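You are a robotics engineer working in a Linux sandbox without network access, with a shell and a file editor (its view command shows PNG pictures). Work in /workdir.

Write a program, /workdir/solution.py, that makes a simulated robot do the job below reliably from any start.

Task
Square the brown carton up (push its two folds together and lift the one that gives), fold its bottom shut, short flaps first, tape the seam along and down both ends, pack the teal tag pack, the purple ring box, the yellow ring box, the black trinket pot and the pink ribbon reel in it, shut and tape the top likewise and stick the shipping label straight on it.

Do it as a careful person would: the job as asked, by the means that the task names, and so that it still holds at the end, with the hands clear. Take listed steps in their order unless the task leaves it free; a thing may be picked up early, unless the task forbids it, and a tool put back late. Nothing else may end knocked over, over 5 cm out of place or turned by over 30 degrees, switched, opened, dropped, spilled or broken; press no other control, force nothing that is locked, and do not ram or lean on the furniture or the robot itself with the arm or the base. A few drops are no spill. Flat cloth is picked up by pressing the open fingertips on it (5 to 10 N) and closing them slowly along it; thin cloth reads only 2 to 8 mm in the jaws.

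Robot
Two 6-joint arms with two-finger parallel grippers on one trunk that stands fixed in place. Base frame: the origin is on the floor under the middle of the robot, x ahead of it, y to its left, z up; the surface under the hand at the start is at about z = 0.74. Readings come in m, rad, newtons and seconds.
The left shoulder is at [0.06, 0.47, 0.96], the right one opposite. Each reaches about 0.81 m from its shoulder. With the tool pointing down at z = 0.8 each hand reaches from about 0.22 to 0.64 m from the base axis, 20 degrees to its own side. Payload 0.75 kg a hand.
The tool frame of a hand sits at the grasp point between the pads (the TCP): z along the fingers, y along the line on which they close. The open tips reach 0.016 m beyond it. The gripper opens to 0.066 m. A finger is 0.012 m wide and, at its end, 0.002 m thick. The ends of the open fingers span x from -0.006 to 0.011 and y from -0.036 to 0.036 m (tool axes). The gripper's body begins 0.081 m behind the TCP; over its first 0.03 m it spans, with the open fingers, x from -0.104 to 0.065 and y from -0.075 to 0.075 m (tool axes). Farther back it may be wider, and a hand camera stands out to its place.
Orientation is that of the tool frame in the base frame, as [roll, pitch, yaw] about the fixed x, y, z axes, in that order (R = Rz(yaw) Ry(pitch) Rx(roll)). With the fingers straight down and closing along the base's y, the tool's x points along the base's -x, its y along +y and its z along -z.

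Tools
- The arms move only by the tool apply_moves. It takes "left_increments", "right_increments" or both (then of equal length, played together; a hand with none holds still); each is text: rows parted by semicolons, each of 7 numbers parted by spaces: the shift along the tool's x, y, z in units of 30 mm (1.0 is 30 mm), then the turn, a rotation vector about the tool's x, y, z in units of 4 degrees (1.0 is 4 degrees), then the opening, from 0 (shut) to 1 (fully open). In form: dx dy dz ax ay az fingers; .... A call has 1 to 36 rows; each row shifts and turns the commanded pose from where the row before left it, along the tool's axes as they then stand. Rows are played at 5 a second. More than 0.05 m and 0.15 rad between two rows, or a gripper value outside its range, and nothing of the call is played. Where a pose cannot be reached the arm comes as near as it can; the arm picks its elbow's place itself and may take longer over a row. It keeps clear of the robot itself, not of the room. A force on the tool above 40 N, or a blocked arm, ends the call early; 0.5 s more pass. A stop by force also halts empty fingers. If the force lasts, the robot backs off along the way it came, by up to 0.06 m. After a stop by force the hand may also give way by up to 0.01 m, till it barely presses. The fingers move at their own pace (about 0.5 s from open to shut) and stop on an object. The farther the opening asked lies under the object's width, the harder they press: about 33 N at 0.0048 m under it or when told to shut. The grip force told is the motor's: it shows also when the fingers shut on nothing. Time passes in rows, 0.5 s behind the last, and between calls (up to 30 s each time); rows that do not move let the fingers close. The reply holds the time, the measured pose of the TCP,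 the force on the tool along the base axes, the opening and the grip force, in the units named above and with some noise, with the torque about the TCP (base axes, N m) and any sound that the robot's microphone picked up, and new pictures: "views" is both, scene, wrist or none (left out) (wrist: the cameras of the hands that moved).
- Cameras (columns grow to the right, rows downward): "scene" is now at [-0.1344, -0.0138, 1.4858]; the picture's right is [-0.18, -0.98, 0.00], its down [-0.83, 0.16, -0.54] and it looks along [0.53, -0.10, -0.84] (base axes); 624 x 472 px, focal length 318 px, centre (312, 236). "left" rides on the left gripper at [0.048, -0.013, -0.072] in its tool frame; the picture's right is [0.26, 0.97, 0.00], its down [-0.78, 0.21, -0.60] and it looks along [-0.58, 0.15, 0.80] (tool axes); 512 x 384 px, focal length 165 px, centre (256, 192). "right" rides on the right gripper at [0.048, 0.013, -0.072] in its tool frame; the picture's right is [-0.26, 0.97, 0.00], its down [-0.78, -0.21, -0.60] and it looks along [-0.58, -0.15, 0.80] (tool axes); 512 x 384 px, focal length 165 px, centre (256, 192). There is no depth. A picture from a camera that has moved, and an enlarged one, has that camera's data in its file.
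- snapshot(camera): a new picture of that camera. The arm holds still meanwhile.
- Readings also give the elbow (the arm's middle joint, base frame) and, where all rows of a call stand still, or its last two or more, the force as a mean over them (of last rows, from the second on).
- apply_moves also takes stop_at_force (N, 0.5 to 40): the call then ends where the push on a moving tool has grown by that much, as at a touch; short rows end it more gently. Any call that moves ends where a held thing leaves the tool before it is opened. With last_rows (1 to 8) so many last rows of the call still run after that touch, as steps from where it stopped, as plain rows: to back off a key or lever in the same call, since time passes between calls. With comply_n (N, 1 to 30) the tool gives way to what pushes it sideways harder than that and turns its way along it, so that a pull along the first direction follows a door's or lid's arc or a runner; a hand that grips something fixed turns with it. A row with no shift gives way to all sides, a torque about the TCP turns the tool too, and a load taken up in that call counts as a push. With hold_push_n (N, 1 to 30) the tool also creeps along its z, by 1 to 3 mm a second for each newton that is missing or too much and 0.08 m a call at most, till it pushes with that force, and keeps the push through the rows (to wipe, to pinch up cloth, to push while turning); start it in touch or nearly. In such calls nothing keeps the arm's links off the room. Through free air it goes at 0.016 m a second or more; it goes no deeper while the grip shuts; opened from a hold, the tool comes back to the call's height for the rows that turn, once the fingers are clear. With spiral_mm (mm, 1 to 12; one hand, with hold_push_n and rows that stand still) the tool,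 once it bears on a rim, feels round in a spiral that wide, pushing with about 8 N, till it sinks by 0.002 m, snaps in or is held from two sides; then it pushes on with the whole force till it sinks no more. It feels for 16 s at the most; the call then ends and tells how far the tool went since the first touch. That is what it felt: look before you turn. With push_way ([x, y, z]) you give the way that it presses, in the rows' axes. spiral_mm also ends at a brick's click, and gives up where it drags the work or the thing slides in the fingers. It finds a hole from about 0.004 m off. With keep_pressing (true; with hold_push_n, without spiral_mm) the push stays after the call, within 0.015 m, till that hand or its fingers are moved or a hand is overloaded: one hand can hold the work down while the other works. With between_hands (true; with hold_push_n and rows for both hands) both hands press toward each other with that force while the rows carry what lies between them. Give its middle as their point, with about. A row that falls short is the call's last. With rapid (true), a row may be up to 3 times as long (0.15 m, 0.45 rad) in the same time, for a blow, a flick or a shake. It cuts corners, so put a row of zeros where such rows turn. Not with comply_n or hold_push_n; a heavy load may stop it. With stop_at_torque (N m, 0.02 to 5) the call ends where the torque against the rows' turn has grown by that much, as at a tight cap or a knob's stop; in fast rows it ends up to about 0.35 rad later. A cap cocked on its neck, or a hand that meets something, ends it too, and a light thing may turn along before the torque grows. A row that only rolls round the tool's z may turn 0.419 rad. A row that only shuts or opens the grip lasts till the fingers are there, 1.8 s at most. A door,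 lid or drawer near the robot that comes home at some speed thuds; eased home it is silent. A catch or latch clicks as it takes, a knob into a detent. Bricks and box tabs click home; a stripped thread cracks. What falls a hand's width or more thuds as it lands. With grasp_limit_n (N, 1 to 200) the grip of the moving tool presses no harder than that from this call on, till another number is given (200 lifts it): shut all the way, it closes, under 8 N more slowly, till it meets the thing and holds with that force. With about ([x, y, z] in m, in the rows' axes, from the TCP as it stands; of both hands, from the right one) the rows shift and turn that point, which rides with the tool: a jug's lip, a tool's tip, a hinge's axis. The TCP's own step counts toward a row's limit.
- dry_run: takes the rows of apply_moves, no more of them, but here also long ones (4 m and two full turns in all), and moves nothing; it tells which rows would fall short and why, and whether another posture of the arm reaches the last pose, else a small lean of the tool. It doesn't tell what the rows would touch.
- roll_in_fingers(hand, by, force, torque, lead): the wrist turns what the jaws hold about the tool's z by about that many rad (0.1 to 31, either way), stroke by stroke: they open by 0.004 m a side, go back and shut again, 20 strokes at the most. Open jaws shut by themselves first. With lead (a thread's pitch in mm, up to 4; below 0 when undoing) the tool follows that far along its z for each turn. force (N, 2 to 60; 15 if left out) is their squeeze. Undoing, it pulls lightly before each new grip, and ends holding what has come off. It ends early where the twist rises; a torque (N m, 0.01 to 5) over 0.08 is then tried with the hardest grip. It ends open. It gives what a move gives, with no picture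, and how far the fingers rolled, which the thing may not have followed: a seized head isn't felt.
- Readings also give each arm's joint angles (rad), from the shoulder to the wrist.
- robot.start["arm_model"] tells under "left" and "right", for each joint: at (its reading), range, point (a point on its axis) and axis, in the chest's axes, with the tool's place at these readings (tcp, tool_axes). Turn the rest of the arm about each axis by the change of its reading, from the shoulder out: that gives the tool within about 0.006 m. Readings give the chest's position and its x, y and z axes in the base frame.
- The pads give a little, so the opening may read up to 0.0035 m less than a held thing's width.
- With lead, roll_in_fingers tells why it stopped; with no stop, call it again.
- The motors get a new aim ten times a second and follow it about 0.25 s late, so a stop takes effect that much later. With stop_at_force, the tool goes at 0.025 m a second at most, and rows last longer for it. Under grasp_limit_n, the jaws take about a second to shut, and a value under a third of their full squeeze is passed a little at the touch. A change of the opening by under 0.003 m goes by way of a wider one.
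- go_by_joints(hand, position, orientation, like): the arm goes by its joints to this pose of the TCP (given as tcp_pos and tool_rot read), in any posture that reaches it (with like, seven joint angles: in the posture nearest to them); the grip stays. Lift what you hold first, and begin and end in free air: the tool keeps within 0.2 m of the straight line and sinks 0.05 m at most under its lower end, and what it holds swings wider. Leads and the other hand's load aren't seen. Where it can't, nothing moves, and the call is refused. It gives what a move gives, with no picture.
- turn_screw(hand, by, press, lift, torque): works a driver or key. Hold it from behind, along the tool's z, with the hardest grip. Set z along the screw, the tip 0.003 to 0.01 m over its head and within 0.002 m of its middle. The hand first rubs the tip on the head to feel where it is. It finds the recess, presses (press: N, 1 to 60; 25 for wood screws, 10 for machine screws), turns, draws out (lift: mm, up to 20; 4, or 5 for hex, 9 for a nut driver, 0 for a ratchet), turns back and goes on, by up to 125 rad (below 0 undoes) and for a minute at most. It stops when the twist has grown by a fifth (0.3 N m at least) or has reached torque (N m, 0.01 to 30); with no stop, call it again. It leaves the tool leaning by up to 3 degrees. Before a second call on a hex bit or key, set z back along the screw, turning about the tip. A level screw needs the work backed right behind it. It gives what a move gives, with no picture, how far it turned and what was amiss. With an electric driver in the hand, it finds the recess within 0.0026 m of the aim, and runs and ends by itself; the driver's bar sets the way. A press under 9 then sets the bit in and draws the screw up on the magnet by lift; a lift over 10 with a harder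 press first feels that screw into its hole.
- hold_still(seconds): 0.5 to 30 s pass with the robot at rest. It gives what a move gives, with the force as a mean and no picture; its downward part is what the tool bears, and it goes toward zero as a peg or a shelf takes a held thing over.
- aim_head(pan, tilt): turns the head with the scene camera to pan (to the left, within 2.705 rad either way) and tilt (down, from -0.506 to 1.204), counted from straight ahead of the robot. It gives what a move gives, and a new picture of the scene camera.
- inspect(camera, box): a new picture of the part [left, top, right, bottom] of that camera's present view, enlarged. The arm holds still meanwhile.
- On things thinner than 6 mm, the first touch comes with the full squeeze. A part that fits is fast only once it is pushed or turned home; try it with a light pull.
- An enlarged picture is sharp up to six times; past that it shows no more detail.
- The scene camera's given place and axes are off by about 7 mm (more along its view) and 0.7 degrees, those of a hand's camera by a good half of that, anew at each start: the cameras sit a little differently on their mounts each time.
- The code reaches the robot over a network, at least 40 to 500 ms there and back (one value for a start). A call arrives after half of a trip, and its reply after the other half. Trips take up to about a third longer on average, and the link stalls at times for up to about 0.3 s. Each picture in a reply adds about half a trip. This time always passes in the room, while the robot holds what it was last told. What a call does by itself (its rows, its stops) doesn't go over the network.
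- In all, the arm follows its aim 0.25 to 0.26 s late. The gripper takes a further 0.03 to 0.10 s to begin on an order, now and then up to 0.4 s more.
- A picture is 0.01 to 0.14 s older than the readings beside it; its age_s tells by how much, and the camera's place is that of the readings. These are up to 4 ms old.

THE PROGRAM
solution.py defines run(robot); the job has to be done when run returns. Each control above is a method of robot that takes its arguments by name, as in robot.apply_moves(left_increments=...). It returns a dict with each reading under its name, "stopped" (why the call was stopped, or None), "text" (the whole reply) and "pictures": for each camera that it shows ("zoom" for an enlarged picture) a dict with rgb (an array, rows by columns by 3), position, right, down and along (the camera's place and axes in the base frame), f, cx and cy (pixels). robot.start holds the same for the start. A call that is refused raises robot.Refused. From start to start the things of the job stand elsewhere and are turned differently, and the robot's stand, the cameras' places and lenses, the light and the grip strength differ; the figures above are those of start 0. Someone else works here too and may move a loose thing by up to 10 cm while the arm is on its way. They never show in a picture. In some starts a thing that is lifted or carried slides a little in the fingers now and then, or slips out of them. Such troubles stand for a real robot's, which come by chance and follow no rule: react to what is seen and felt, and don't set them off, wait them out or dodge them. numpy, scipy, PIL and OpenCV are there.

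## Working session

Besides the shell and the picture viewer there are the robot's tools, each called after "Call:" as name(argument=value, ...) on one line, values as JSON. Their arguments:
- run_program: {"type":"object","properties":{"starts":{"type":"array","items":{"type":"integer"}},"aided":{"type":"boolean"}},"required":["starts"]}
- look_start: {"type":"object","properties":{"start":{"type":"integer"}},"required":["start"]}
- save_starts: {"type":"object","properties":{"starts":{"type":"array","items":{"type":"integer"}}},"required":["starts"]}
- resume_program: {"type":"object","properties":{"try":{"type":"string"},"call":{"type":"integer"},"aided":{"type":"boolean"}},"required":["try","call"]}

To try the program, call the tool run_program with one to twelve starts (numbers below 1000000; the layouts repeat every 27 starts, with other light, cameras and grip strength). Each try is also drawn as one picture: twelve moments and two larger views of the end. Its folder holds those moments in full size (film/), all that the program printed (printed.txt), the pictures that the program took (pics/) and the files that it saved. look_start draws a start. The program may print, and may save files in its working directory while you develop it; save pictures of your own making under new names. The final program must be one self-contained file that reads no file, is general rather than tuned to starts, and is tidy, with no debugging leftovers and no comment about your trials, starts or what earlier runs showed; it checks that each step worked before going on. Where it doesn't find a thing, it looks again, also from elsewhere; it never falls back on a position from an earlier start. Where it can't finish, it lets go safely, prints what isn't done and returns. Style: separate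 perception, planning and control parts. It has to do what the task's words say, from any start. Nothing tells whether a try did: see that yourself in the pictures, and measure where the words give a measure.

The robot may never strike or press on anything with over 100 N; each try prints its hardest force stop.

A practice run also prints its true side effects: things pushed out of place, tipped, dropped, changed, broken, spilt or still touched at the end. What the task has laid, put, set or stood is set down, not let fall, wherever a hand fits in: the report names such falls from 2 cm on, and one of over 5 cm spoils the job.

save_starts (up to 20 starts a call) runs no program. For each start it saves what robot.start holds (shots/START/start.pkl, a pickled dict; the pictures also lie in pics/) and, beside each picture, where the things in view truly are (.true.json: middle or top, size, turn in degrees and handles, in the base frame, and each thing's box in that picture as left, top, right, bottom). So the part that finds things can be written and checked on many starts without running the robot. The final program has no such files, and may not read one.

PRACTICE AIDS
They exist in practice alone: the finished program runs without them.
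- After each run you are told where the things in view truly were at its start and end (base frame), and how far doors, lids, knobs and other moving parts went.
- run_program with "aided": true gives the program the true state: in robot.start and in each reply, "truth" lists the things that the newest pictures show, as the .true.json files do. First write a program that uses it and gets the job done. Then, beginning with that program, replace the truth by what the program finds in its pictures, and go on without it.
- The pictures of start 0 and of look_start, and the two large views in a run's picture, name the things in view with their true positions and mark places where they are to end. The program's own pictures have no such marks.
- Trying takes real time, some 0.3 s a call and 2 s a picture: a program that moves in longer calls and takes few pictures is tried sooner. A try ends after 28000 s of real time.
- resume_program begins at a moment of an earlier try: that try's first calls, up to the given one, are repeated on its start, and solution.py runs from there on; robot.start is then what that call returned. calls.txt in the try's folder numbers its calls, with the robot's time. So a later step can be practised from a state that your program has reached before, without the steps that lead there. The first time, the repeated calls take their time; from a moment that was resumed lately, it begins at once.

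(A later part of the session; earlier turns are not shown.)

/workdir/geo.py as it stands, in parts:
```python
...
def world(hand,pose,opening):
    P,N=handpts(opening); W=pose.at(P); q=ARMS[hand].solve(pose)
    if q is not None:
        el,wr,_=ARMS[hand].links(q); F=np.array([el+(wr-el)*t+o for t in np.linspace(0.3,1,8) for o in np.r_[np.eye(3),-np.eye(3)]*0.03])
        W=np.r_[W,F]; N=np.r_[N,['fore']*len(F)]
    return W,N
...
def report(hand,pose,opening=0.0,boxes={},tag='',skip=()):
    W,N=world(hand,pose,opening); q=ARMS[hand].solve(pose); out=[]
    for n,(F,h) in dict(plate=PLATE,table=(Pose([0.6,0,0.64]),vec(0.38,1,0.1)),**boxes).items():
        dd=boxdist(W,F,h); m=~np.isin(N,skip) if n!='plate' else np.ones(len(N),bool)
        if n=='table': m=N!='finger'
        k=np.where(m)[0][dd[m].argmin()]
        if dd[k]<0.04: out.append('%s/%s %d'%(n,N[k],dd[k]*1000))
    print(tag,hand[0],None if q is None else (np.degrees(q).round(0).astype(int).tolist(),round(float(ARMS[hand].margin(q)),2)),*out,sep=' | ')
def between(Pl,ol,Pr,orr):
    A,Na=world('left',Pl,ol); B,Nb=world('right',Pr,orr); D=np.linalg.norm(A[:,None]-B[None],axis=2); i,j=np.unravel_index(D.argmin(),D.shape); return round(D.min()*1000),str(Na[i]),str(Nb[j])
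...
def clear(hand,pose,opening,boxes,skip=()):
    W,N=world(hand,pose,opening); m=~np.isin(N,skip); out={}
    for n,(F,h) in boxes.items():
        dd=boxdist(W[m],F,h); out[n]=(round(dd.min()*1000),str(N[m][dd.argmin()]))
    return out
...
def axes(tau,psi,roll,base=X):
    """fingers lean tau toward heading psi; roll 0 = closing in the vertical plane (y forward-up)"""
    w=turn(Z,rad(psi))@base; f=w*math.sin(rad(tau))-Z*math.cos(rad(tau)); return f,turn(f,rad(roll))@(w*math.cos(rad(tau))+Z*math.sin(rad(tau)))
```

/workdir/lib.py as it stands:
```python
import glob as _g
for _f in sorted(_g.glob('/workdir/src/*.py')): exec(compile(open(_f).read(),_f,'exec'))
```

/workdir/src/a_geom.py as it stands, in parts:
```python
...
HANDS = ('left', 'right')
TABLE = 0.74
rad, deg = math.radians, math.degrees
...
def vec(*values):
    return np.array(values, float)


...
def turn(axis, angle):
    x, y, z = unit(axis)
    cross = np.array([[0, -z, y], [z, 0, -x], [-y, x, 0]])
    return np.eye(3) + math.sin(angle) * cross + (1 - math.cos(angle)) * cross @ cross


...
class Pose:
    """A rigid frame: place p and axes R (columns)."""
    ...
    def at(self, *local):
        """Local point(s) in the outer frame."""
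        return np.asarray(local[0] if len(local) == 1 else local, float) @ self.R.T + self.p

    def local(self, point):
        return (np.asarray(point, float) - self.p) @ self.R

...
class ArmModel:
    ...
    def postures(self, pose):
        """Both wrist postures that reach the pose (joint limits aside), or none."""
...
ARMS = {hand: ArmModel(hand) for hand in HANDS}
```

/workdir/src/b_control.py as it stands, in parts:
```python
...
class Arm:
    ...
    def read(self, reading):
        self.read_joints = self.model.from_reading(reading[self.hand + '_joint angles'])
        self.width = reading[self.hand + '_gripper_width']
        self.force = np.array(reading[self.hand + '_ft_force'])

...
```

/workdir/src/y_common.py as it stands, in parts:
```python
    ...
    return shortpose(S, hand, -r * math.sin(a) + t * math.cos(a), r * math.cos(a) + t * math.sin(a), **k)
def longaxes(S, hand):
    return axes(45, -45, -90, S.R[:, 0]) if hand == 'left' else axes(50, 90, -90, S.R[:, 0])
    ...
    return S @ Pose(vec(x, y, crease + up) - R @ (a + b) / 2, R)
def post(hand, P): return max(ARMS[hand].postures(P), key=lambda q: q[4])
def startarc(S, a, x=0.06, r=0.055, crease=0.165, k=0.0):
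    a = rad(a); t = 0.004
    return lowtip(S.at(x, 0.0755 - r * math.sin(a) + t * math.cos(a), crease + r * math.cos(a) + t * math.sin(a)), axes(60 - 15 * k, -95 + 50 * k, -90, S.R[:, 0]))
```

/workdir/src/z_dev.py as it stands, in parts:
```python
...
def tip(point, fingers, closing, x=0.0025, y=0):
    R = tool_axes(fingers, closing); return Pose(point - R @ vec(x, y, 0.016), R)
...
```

```bash
cd /workdir
python3 - <<'E'
s=open('src/y_common.py').read()
s=s[:s.index('def longaxes')]
s+='''def post(hand, P): return max(ARMS[hand].postures(P), key=lambda q: q[4])
def brace(S, depth, gap=0.0, crease=0.165, tau=57):
    """right hand with its tips `depth` below the crease and `gap` from the inside of the left wall"""
    return tip(S.at(0, 0.0735 - gap, crease - depth), *axes(tau, 90, -90, S.R[:, 0]), x=-0.006)
def longarc(S, hand, a, x=0.0, r=0.058, crease=0.165):
    e = 1 if hand == 'left' else -1; tau = np.interp(a, (55, 90), (70, 52)); a = rad(a); t = 0.004
    return tip(S.at(x, e * (0.0755 - r * math.sin(a) + t * math.cos(a)), crease + r * math.cos(a) + t * math.sin(a)), *axes(tau, -90 * e, -90, S.R[:, 0]), x=0.004)
'''
open('src/y_common.py','w').write(s)
E
cat > tmp/c.py <<'E'
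from geo import *
for hc in (0.165,0.091):
  S=Pose(vec(0.365,-0.10,TABLE))
  def flap(side,sp):
    F=S@Pose([0,side*.0767,hc],turn(X,-side*rad(sp)))@Pose([0,0,.0375]); return F,vec(.11,.0017,.0375)
  for tau,dep in ((57,0.035),(57,0.05),(62,0.04),(52,0.05)):
    R=brace(S,dep,0,hc,tau); W,N=world('right',R,0); W=S.local(W)
    print(tau,dep,R,{n:round(W[N==n,2].min()-hc,3) for n in ('finger','rail','cube','d405')})
    report('right',R,0)
    print('   right flap',[ (a,*clear('right',R,0,{'lf':flap(-1,a)})['lf']) for a in (30,40,50,60,70)])
    print('   left flap',[ (a,*clear('right',R,0,{'lf':flap(1,-a)})['lf']) for a in (45,50,55,60,65)])
    print('   L',[between(longarc(S,'left',a,crease=hc),0.066,R,0) for a in (0,45,60)])
  for a in (-50,0,55,90):
    L,R=[longarc(S,h,a,crease=hc) for h in HANDS]; report('left',L,tag=a); report('right',R); print(between(L,.066,R,.066))
E
python3 - < tmp/c.py
```

```text
57 0.035 Pose([ 0.365  -0.0432  0.8737], z=[ 0.     0.839 -0.545], y=[-1.  0.  0.]) {'finger': np.float64(-0.047), 'rail': np.float64(-0.011), 'cube': np.float64(-0.044), 'd405': np.float64(0.078)}
 | r | ([40, 28, 108, -89, -40, 56], 0.66)
   right flap [(30, 4, 'fore'), (40, -1, 'wrist'), (50, 1, 'wrist'), (60, 10, 'wrist'), (70, 11, 'wrist')]
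   left flap [(45, 17, 'finger'), (50, 13, 'finger'), (55, 8, 'finger'), (60, 2, 'finger'), (65, -1, 'finger')]
   L [(57, 'finger', 'd405'), (22, 'finger', 'finger'), (10, 'finger', 'finger')]
57 0.05 Pose([ 0.365  -0.0432  0.8587], z=[ 0.     0.839 -0.545], y=[-1.  0.  0.]) {'finger': np.float64(-0.062), 'rail': np.float64(-0.026), 'cube': np.float64(-0.059), 'd405': np.float64(0.063)}
 | r | ([40, 30, 109, -86, -40, 52], 0.62)
   right flap [(30, 0, 'fore'), (40, -1, 'fore'), (50, 1, 'fore'), (60, -1, 'wrist'), (70, 2, 'wrist')]
   left flap [(45, 12, 'd405'), (50, 14, 'd405'), (55, 17, 'arm405'), (60, 15, 'finger'), (65, 10, 'finger')]
   L [(49, 'finger', 'd405'), (23, 'finger', 'd405'), (23, 'finger', 'finger')]
62 0.04 Pose([ 0.365  -0.0434  0.8672], z=[ 0.     0.883 -0.469], y=[-1.  0.  0.]) {'finger': np.float64(-0.052), 'rail': np.float64(-0.025), 'cube': np.float64(-0.059), 'd405': np.float64(0.068)}
 | r | ([39, 30, 110, -80, -44, 46], 0.62)
   right flap [(30, 1, 'wrist'), (40, 1, 'fore'), (50, 0, 'fore'), (60, -1, 'fore'), (70, -1, 'wrist')]
   left flap [(45, 22, 'd405'), (50, 22, 'd405'), (55, 18, 'finger'), (60, 14, 'finger'), (65, 8, 'finger')]
   L [(62, 'finger', 'd405'), (32, 'finger', 'finger'), (19, 'finger', 'finger')]
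52 0.05 Pose([ 0.365  -0.0428  0.8601], z=[ 0.     0.788 -0.616], y=[-1.  0.  0.]) {'finger': np.float64(-0.061), 'rail': np.float64(-0.018), 'cube': np.float64(-0.049), 'd405': np.float64(0.068)}
 | r | ([41, 28, 107, 84, 36, -117], 0.64)
   right flap [(30, 0, 'wrist'), (40, 1, 'wrist'), (50, 8, 'wrist'), (60, 11, 'wrist'), (70, 11, 'wrist')]
   left flap [(45, 13, 'arm405'), (50, 13, 'arm405'), (55, 13, 'motor'), (60, 8, 'finger'), (65, 2, 'finger')]
   L [(41, 'finger', 'd405'), (20, 'finger', 'd405'), (15, 'finger', 'finger')]
-50 | l | ([-39, 22, 110, 79, -48, -51], 0.76)
 | r | ([9, 10, 129, 83, 69, -137], 0.52)
(238, 'finger', 'finger')
0 | l | ([-43, 23, 101, 83, -43, -60], 0.73)
 | r | ([16, 8, 126, 86, 65, -130], 0.63)
(152, 'finger', 'finger')
55 | l | ([-48, 31, 93, 81, -40, -61], 0.6)
 | r | ([24, 14, 123, -87, -59, 47], 0.72)
(54, 'finger', 'finger')
90 | l | ([-52, 35, 81, -59, 35, 80], 0.53)
 | r | ([31, 13, 117, 73, 45, -112], 0.91)
(23, 'finger', 'finger')
57 0.035 Pose([ 0.365  -0.0432  0.7997], z=[ 0.     0.839 -0.545], y=[-1.  0.  0.]) {'finger': np.float64(-0.047), 'rail': np.float64(-0.011), 'cube': np.float64(-0.044), 'd405': np.float64(0.078)}
 | r | ([40, 38, 108, -77, -41, 40], 0.47)
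   right flap [(30, 4, 'fore'), (40, -1, 'wrist'), (50, 1, 'wrist'), (60, 10, 'wrist'), (70, 11, 'wrist')]
   left flap [(45, 17, 'finger'), (50, 13, 'finger'), (55, 8, 'finger'), (60, 2, 'finger'), (65, -1, 'finger')]
   L [(57, 'finger', 'd405'), (22, 'finger', 'finger'), (10, 'finger', 'finger')]
57 0.05 Pose([ 0.365  -0.0432  0.7847], z=[ 0.     0.839 -0.545], y=[-1.  0.  0.]) {'finger': np.float64(-0.062), 'rail': np.float64(-0.026), 'cube': np.float64(-0.059), 'd405': np.float64(0.063)}
 | r | ([40, 41, 107, -75, -41, 38], 0.43) | table/cube 31
   right flap [(30, 0, 'fore'), (40, 1, 'wrist'), (50, 1, 'fore'), (60, -1, 'wrist'), (70, 2, 'wrist')]
   left flap [(45, 12, 'd405'), (50, 14, 'd405'), (55, 17, 'arm405'), (60, 15, 'finger'), (65, 10, 'finger')]
   L [(49, 'finger', 'd405'), (23, 'finger', 'd405'), (23, 'finger', 'finger')]
62 0.04 Pose([ 0.365  -0.0434  0.7932], z=[ 0.     0.883 -0.469], y=[-1.  0.  0.]) {'finger': np.float64(-0.052), 'rail': np.float64(-0.025), 'cube': np.float64(-0.059), 'd405': np.float64(0.068)}
 | r | ([39, 41, 108, -70, -47, 33], 0.42) | table/cube 32
   right flap [(30, 1, 'wrist'), (40, 1, 'fore'), (50, 2, 'wrist'), (60, -1, 'fore'), (70, -1, 'wrist')]
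   left flap [(45, 22, 'd405'), (50, 22, 'd405'), (55, 18, 'finger'), (60, 14, 'finger'), (65, 8, 'finger')]
   L [(62, 'finger', 'd405'), (32, 'finger', 'finger'), (19, 'finger', 'finger')]
52 0.05 Pose([ 0.365  -0.0428  0.7861], z=[ 0.     0.788 -0.616], y=[-1.  0.  0.]) {'finger': np.float64(-0.061), 'rail': np.float64(-0.018), 'cube': np.float64(-0.049), 'd405': np.float64(0.068)}
 | r | ([41, 39, 106, -83, -37, 46], 0.46)
   right flap [(30, 0, 'wrist'), (40, 1, 'wrist'), (50, 8, 'wrist'), (60, 11, 'wrist'), (70, 11, 'wrist')]
   left flap [(45, 13, 'arm405'), (50, 13, 'arm405'), (55, 13, 'motor'), (60, 8, 'finger'), (65, 2, 'finger')]
   L [(41, 'finger', 'd405'), (20, 'finger', 'd405'), (15, 'finger', 'finger')]
-50 | l | ([-39, 32, 111, 70, -51, -37], 0.58)
 | r | ([9, 24, 130, 88, 68, -152], 0.25)
(238, 'finger', 'finger')
0 | l | ([-43, 32, 103, 72, -46, -45], 0.58)
 | r | ([16, 20, 128, -87, -65, 34], 0.62)
(152, 'finger', 'finger')
55 | l | ([-48, 40, 94, 70, -42, -46], 0.44)
 | r | ([24, 26, 124, -79, -61, 32], 0.69)
(54, 'finger', 'finger')
90 | l | ([-52, 42, 83, -73, 31, 96], 0.41)
 | r | ([31, 24, 119, 86, 42, -130], 0.63)
(23, 'finger', 'finger')
```

```bash
cd /workdir && ls && ls src exp runs | head -150
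```

```text
build.py
exp
geo.py
lib.py
mont.py
pics
runs
shots
solution.py
src
start0
tmp
tr.py
vt.py
exp:
common.py
e1.py
e10.py
e11.py
e12.py
e13.py
e14.py
e15.py
e16.py
e17.py
e18.py
e19.py
e2.py
e20.py
e21.py
e22.py
e23.py
e24.py
e25.py
e26.py
e27.py
e28.py
e29.py
e3.py
e30.py
e31.py
e32.py
e4.py
e5.py
e6.py
e7.py
e8.py
e9.py

runs:
002_start1
003_start0
004_start0
005_start0
006_start0
007_start0
008_start0
009_start0
010_start0
011_start0
012_start0
013_start0
014_start0
015_start4
016_start7
017_start7
018_start7
019_start2
019_start7
020_start7
021_start7
022_start7
023_start7
024_start7
025_start7
026_start7
027_start7
028_start7
029_start7
030_start7
031_start7
032_start7
033_start7
034_start7
035_start7
036_start7
037_start7
038_start7
039_start7
040_start7
041_start7
042_start7
043_start7
044_start7
045_start7

src:
a_geom.py
b_control.py
c_cameras.py
p_job.py
y_common.py
z_dev.py
```

```bash
cd /workdir && cat src/a_geom.py src/b_control.py
```

```text
import math

import cv2
import numpy as np
from scipy import ndimage, optimize, sparse
from scipy.spatial.transform import Rotation

# ======================================================================================
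# Geometry and kinematics
# ======================================================================================

X, Y, Z = np.eye(3)
HANDS = ('left', 'right')
TABLE = 0.74
rad, deg = math.radians, math.degrees


class Trouble(Exception):
    """A step could not be done."""


def vec(*values):
    return np.array(values, float)


def unit(v):
    return np.asarray(v, float) / np.linalg.norm(v)


def turn(axis, angle):
    x, y, z = unit(axis)
    cross = np.array([[0, -z, y], [z, 0, -x], [-y, x, 0]])
    return np.eye(3) + math.sin(angle) * cross + (1 - math.cos(angle)) * cross @ cross


def rotvec(matrix):
    return Rotation.from_matrix(matrix).as_rotvec()


def wrap(angle, period=2 * math.pi):
    return (angle + period / 2) % period - period / 2


def heading(angle):
    return vec(math.cos(angle), math.sin(angle), 0)


def bearing(v):
    return math.atan2(v[1], v[0])


class Pose:
    """A rigid frame: place p and axes R (columns)."""

    def __init__(self, p=(0, 0, 0), R=None):
        self.p = np.array(p, float)
        self.R = np.eye(3) if R is None else np.array(R, float)

    def __matmul__(self, other):
        return Pose(self.p + self.R @ other.p, self.R @ other.R)

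    def __repr__(self):
        return 'Pose(%s, z=%s, y=%s)' % (self.p.round(4), self.R[:, 2].round(3), self.R[:, 1].round(3))

    def inv(self):
        return Pose(-self.R.T @ self.p, self.R.T)

    def at(self, *local):
        """Local point(s) in the outer frame."""
        return np.asarray(local[0] if len(local) == 1 else local, float) @ self.R.T + self.p

    def local(self, point):
        return (np.asarray(point, float) - self.p) @ self.R

    def shifted(self, shift):
        return Pose(self.p + shift, self.R)

    def turned(self, axis, angle, about=None):
        about = self.p if about is None else about
        R = turn(axis, angle)
        return Pose(about + R @ (self.p - about), R @ self.R)

    def toward(self, other, share):
        step = Rotation.from_rotvec(share * rotvec(self.R.T @ other.R)).as_matrix()
        return Pose(self.p + share * (other.p - self.p), self.R @ step)

    def gap(self, other):
        return np.linalg.norm(other.p - self.p), np.linalg.norm(rotvec(self.R.T @ other.R))


def nudge(six):
    """The pose given by a shift and a rotation vector."""
    return Pose(six[:3], Rotation.from_rotvec(six[3:6]).as_matrix())


def tool_axes(fingers, closing):
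    """Tool axes with z along `fingers` and y as near to `closing` as can be."""
    z = unit(fingers)
    y = unit(closing - z * (closing @ z))
    return np.column_stack([np.cross(y, z), y, z])


class ArmModel:
    """Closed-form kinematics of one arm, with the joints counted as on the right arm."""

    UPPER, FORE, HAND, CRANK = 0.3059, 0.300, 0.1997, 0.1965
    LOW = vec(-2.9, -1.73, 0.1, -2.9, -1.75, -2.9)
    HIGH = vec(2.9, 1.14, 3.0, 2.9, 2.1, 2.9)
    FLANGE = np.array([[0., 0, 1], [0, 1, 0], [-1, 0, 0]])

    def __init__(self, hand):
        side = -1 if hand == 'left' else 1
        self.shoulder = vec(0.06, -0.47 * side, 0.96)
        self.signs = vec(side, 1, 1, side, 1, side)

    def from_reading(self, angles):
        return np.delete(np.asarray(angles, float), 2) * self.signs

    def to_reading(self, q):
        return [float(a) for a in np.insert(q * self.signs, 2, 0.0)]

    def links(self, q):
        """Elbow, wrist and tool pose at joint angles q."""
        waist = turn(Z, q[0])
        lean = q[1] + self.CRANK
        elbow = self.shoulder + self.UPPER * waist @ vec(math.sin(lean), 0, math.cos(lean))
        fore = waist @ turn(Y, q[1] + q[2] - math.pi / 2)
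        wrist = elbow + self.FORE * fore[:, 0]
        R = fore @ turn(X, q[3]) @ turn(Y, q[4]) @ turn(X, q[5]) @ self.FLANGE
        return elbow, wrist, Pose(wrist + self.HAND * R[:, 2], R)

    def tool(self, q):
        return self.links(q)[2]

    def torques(self, q, force, point):
        """Joint torques that exert the force at a point given in the tool's frame."""
        here = self.tool(q).at(point)
        return np.array([(self.tool(q + step).at(point) - here) @ force / 1e-5 for step in 1e-5 * np.eye(6)])

    def postures(self, pose):
        """Both wrist postures that reach the pose (joint limits aside), or none."""
        d = pose.p - self.HAND * pose.R[:, 2] - self.shoulder
        span = np.linalg.norm(d)
        if not 0.03 < span < self.UPPER + self.FORE:
            return []
        inner = math.acos((self.UPPER ** 2 + span ** 2 - self.FORE ** 2) / (2 * self.UPPER * span))
        knee = math.acos((self.UPPER ** 2 + self.FORE ** 2 - span ** 2) / (2 * self.UPPER * self.FORE))
        lean = math.atan2(math.hypot(d[0], d[1]), d[2]) - inner
        q0, q1, q2 = bearing(d), lean - self.CRANK, math.pi - knee + self.CRANK
        M = (turn(Z, q0) @ turn(Y, q1 + q2 - math.pi / 2)).T @ pose.R @ self.FLANGE.T
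        bend = math.acos(np.clip(M[0, 0], -1, 1))
        q3, q5 = math.atan2(M[1, 0], -M[2, 0]), math.atan2(M[0, 1], M[0, 2])
        return [vec(q0, q1, q2, q3, bend, q5),
                vec(q0, q1, q2, wrap(q3 + math.pi), -bend, wrap(q5 + math.pi))]

    def margin(self, q):
        """How far (rad) the posture is from joint ends and from the stretched elbow."""
        return min(np.min(q - self.LOW), np.min(self.HIGH - q), q[2] - self.CRANK - 0.1)

    def solve(self, pose, near=None):
        """The posture nearest to `near` (else the one with the wrist bent down), or None."""
        options = self.postures(pose)
        if not options:
            return None
        if near is None:
            return min(options, key=lambda q: abs(q[3]) + 10 * (self.margin(q) < 0))
        options = [near + wrap(q - near) for q in options]
        return min(options, key=lambda q: np.abs(q - near).sum())


ARMS = {hand: ArmModel(hand) for hand in HANDS}
# ======================================================================================
# Control: absolute moves on top of the robot's incremental rows
# ======================================================================================

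FULL_OPENING = 0.066


class Arm:
    """One arm's state: where it is meant to be and what its motors were last told."""

    PLAY = vec(0.005, 0.011, 0.0085, 0.004, 0.0035, 0.006)  # how far each joint trails, by friction
    STIFFNESS = vec(80, 250, 250, 50, 80, 30)  # N m / rad
    PUSH_STEP = 4.0  # N a row

    def __init__(self, hand, reading):
        self.hand, self.model = hand, ARMS[hand]
        self.offsets = np.zeros(6)  # true joint angles less their readings
        self.lead = np.zeros(6)
        self.push = np.zeros(3)  # the force that the tool is to exert
        self.strain = np.zeros(6)  # what the joints are told beyond their place for that force
        self.opening = FULL_OPENING
        self.read(reading)
        self.anchor(1.0, self.joints)

    def read(self, reading):
        self.read_joints = self.model.from_reading(reading[self.hand + '_joint angles'])
        self.width = reading[self.hand + '_gripper_width']
        self.force = np.array(reading[self.hand + '_ft_force'])

    @property
    def joints(self):
        return self.read_joints + self.offsets

    @property
    def pose(self):
        return self.model.tool(self.joints)

    @property
    def aim(self):
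        return self.model.tool(self.posture)

    def anchor(self, share, posture=None):
        """Take it that the present command stands for a posture this much nearer to the measured one."""
        posture = self.posture if posture is None else posture
        self.posture = self.model.solve(self.model.tool(posture).toward(self.pose, share), self.joints)
        if self.posture is None:
            self.posture = self.joints
        self.command = self.model.tool(self.posture - self.offsets + self.lead + self.strain)

    def plan(self, poses):
        """The postures along the poses; raises where one is out of reach."""
        postures, q = [], self.posture
        for pose in poses:
            q = self.model.solve(pose, q)
            if q is None or self.model.margin(q) < 0:
                raise Trouble('the %s hand cannot reach %s %s' % (self.hand, pose, q))
            postures.append(q)
        return postures

    def row(self, posture, opening, push):
        """The increment that takes the arm to the posture, each joint led by its play."""
        self.lead = np.clip(self.lead + 8 * (posture - self.posture), -self.PLAY, self.PLAY)
        change = push - self.push
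        self.push = self.push + change * min(1.0, self.PUSH_STEP / max(np.linalg.norm(change), 1e-9))
        self.strain = self.model.torques(posture, self.push, np.zeros(3)) / self.STIFFNESS
        command = self.model.tool(posture - self.offsets + self.lead + self.strain)
        step = self.command.inv() @ command
        self.posture, self.command, self.opening = posture, command, opening
        values = [*(step.p / 0.03), *(rotvec(step.R) / rad(4)), np.clip(opening / FULL_OPENING, 0, 1)]
        return ' '.join('%.4f' % v for v in values)


class Driver:
    """Plays paths of true, absolute tool poses with one or both arms."""

    ROW_TIME, MAX_ROWS = 0.2, 36

    def __init__(self, robot):
        self.robot = robot
        self.reading = robot.start
        self.arms = {hand: Arm(hand, robot.start) for hand in HANDS}
        self.left, self.right = self.arms['left'], self.arms['right']

    def call(self, name, **arguments):
        reply = getattr(self.robot, name)(**arguments)
        if 'left_joint angles' in reply:
            self.reading = reply
            for arm in self.arms.values():
                arm.read(reply)
        return reply

    def play(self, paths, free=(), **options):
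        """Play {hand: [(posture, opening, push), ...]}, one a row. Returns why it was stopped, or None.

        The hands in `free` touch nothing at the end, so their miss there corrects later commands.
        """
        easing = max((math.ceil(np.linalg.norm(self.arms[hand].push) / Arm.PUSH_STEP) for hand in free), default=0)
        paths = {hand: [(self.arms[hand].posture, self.arms[hand].opening, path[0][2])] * easing + path
                 for hand, path in paths.items()}
        count = max(max(len(path), math.ceil(np.linalg.norm(path[-1][2] - self.arms[hand].push) / Arm.PUSH_STEP))
                    for hand, path in paths.items())
        for first in range(0, count, self.MAX_ROWS):
            rows = range(first, min(count, first + self.MAX_ROWS))
            texts = {hand + '_increments': '; '.join(self.arms[hand].row(*path[min(k, len(path) - 1)]) for k in rows)
                     for hand, path in paths.items()}
            for key, why in self.call('dry_run', **texts).items():
                if key.endswith('would fall short') and why:
                    raise Trouble('the %s: %s' % (key, why))
            stopped = self.call('apply_moves', views='none', **texts, **options)['stopped']
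            if stopped:
                for hand in paths:
                    self.arms[hand].lead[:] = self.arms[hand].strain[:] = self.arms[hand].push[:] = 0
                    self.arms[hand].anchor(1.0)
                return stopped
        for hand in free:
            arm = self.arms[hand]
            miss = arm.pose.gap(arm.aim)[0]
            if miss > 0.018: print('  MISS', hand, round(miss, 3), arm.aim.p, self.reading['text'][:300])  # DEV
            arm.anchor(0.6 if miss < 0.02 else 1.0)
        return None

    def move(self, goals, speed=0.12, spin=0.55, rest=0, push={}, **options):
        """Move the hands in step along straight legs: {hand: pose or [pose or (pose, opening), ...]}."""
        legs = {}
        for hand, points in goals.items():
            opening, legs[hand] = self.arms[hand].opening, []
            for point in points if isinstance(points, list) else [points]:
                pose, opening = point if isinstance(point, tuple) else (point, opening)
                legs[hand].append((pose, opening))
        steps = {hand: [] for hand in goals}
        last = {hand: self.arms[hand].aim for hand in goals}
        for k in range(max(len(leg) for leg in legs.values())):
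            now = {hand: leg[min(k, len(leg) - 1)] for hand, leg in legs.items()}
            gaps = [last[hand].gap(pose) for hand, (pose, _) in now.items()]
            rows = max(1, *(math.ceil(max(d / speed, a / spin) / self.ROW_TIME - 1e-6) for d, a in gaps))
            for hand, (pose, opening) in now.items():
                steps[hand] += [(last[hand].toward(pose, (i + 1) / rows), opening) for i in range(rows)]
                last[hand] = pose
        paths = {}
        for hand, path in steps.items():
            poses, openings = zip(*path, *[path[-1]] * rest)
            paths[hand] = [(q, opening, push.get(hand, np.zeros(3))) for q, opening in zip(self.arms[hand].plan(poses), openings)]
        return self.play(paths, **options)

    def go(self, goals, **options):
        """Like move, for paths that end in free air."""
        return self.move(goals, free=tuple(goals), **options)

    def settle(self, goals, tolerance=0.002, tries=2):
        """Correct the hands, in free air, until they stand at the goals."""
        for _ in range(tries):
            off = {hand: goal for hand, goal in goals.items() if self.arms[hand].pose.gap(goal)[0] > tolerance}
            if not off:
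                break
            for hand in off:
                self.arms[hand].anchor(0.6)
            self.go(off)

    def grip(self, hand, width, **options):
        arm = self.arms[hand]
        self.play({hand: [(arm.posture, width, arm.push)]}, **options)
        return arm.width

    def glide(self, goals, speed=0.17, spin=0.55):
        """Go through free air along straight lines in joint space: {hand: pose, posture or a list of them}."""
        paths = {}
        for hand, points in goals.items():
            arm = self.arms[hand]
            q, paths[hand] = arm.posture, []
            for point in points if isinstance(points, list) else [points]:
                goal = arm.model.solve(point) if isinstance(point, Pose) else point
                if goal is None or arm.model.margin(goal) < 0:
                    raise Trouble('the %s hand cannot reach %s %s' % (hand, point, goal))
                fine = [arm.model.tool(q + (goal - q) * s) for s in np.linspace(0, 1, 21)]
                seconds = 20 * max(max(d / speed, a / spin) for d, a in map(Pose.gap, fine, fine[1:]))
                rows = max(1, math.ceil(max(seconds, np.abs(goal - q).max() / (2 * spin)) / self.ROW_TIME))
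                paths[hand] += [(q + (goal - q) * (i + 1) / rows, arm.opening, np.zeros(3)) for i in range(rows)]
                q = goal
        return self.play(paths, free=tuple(goals))
```

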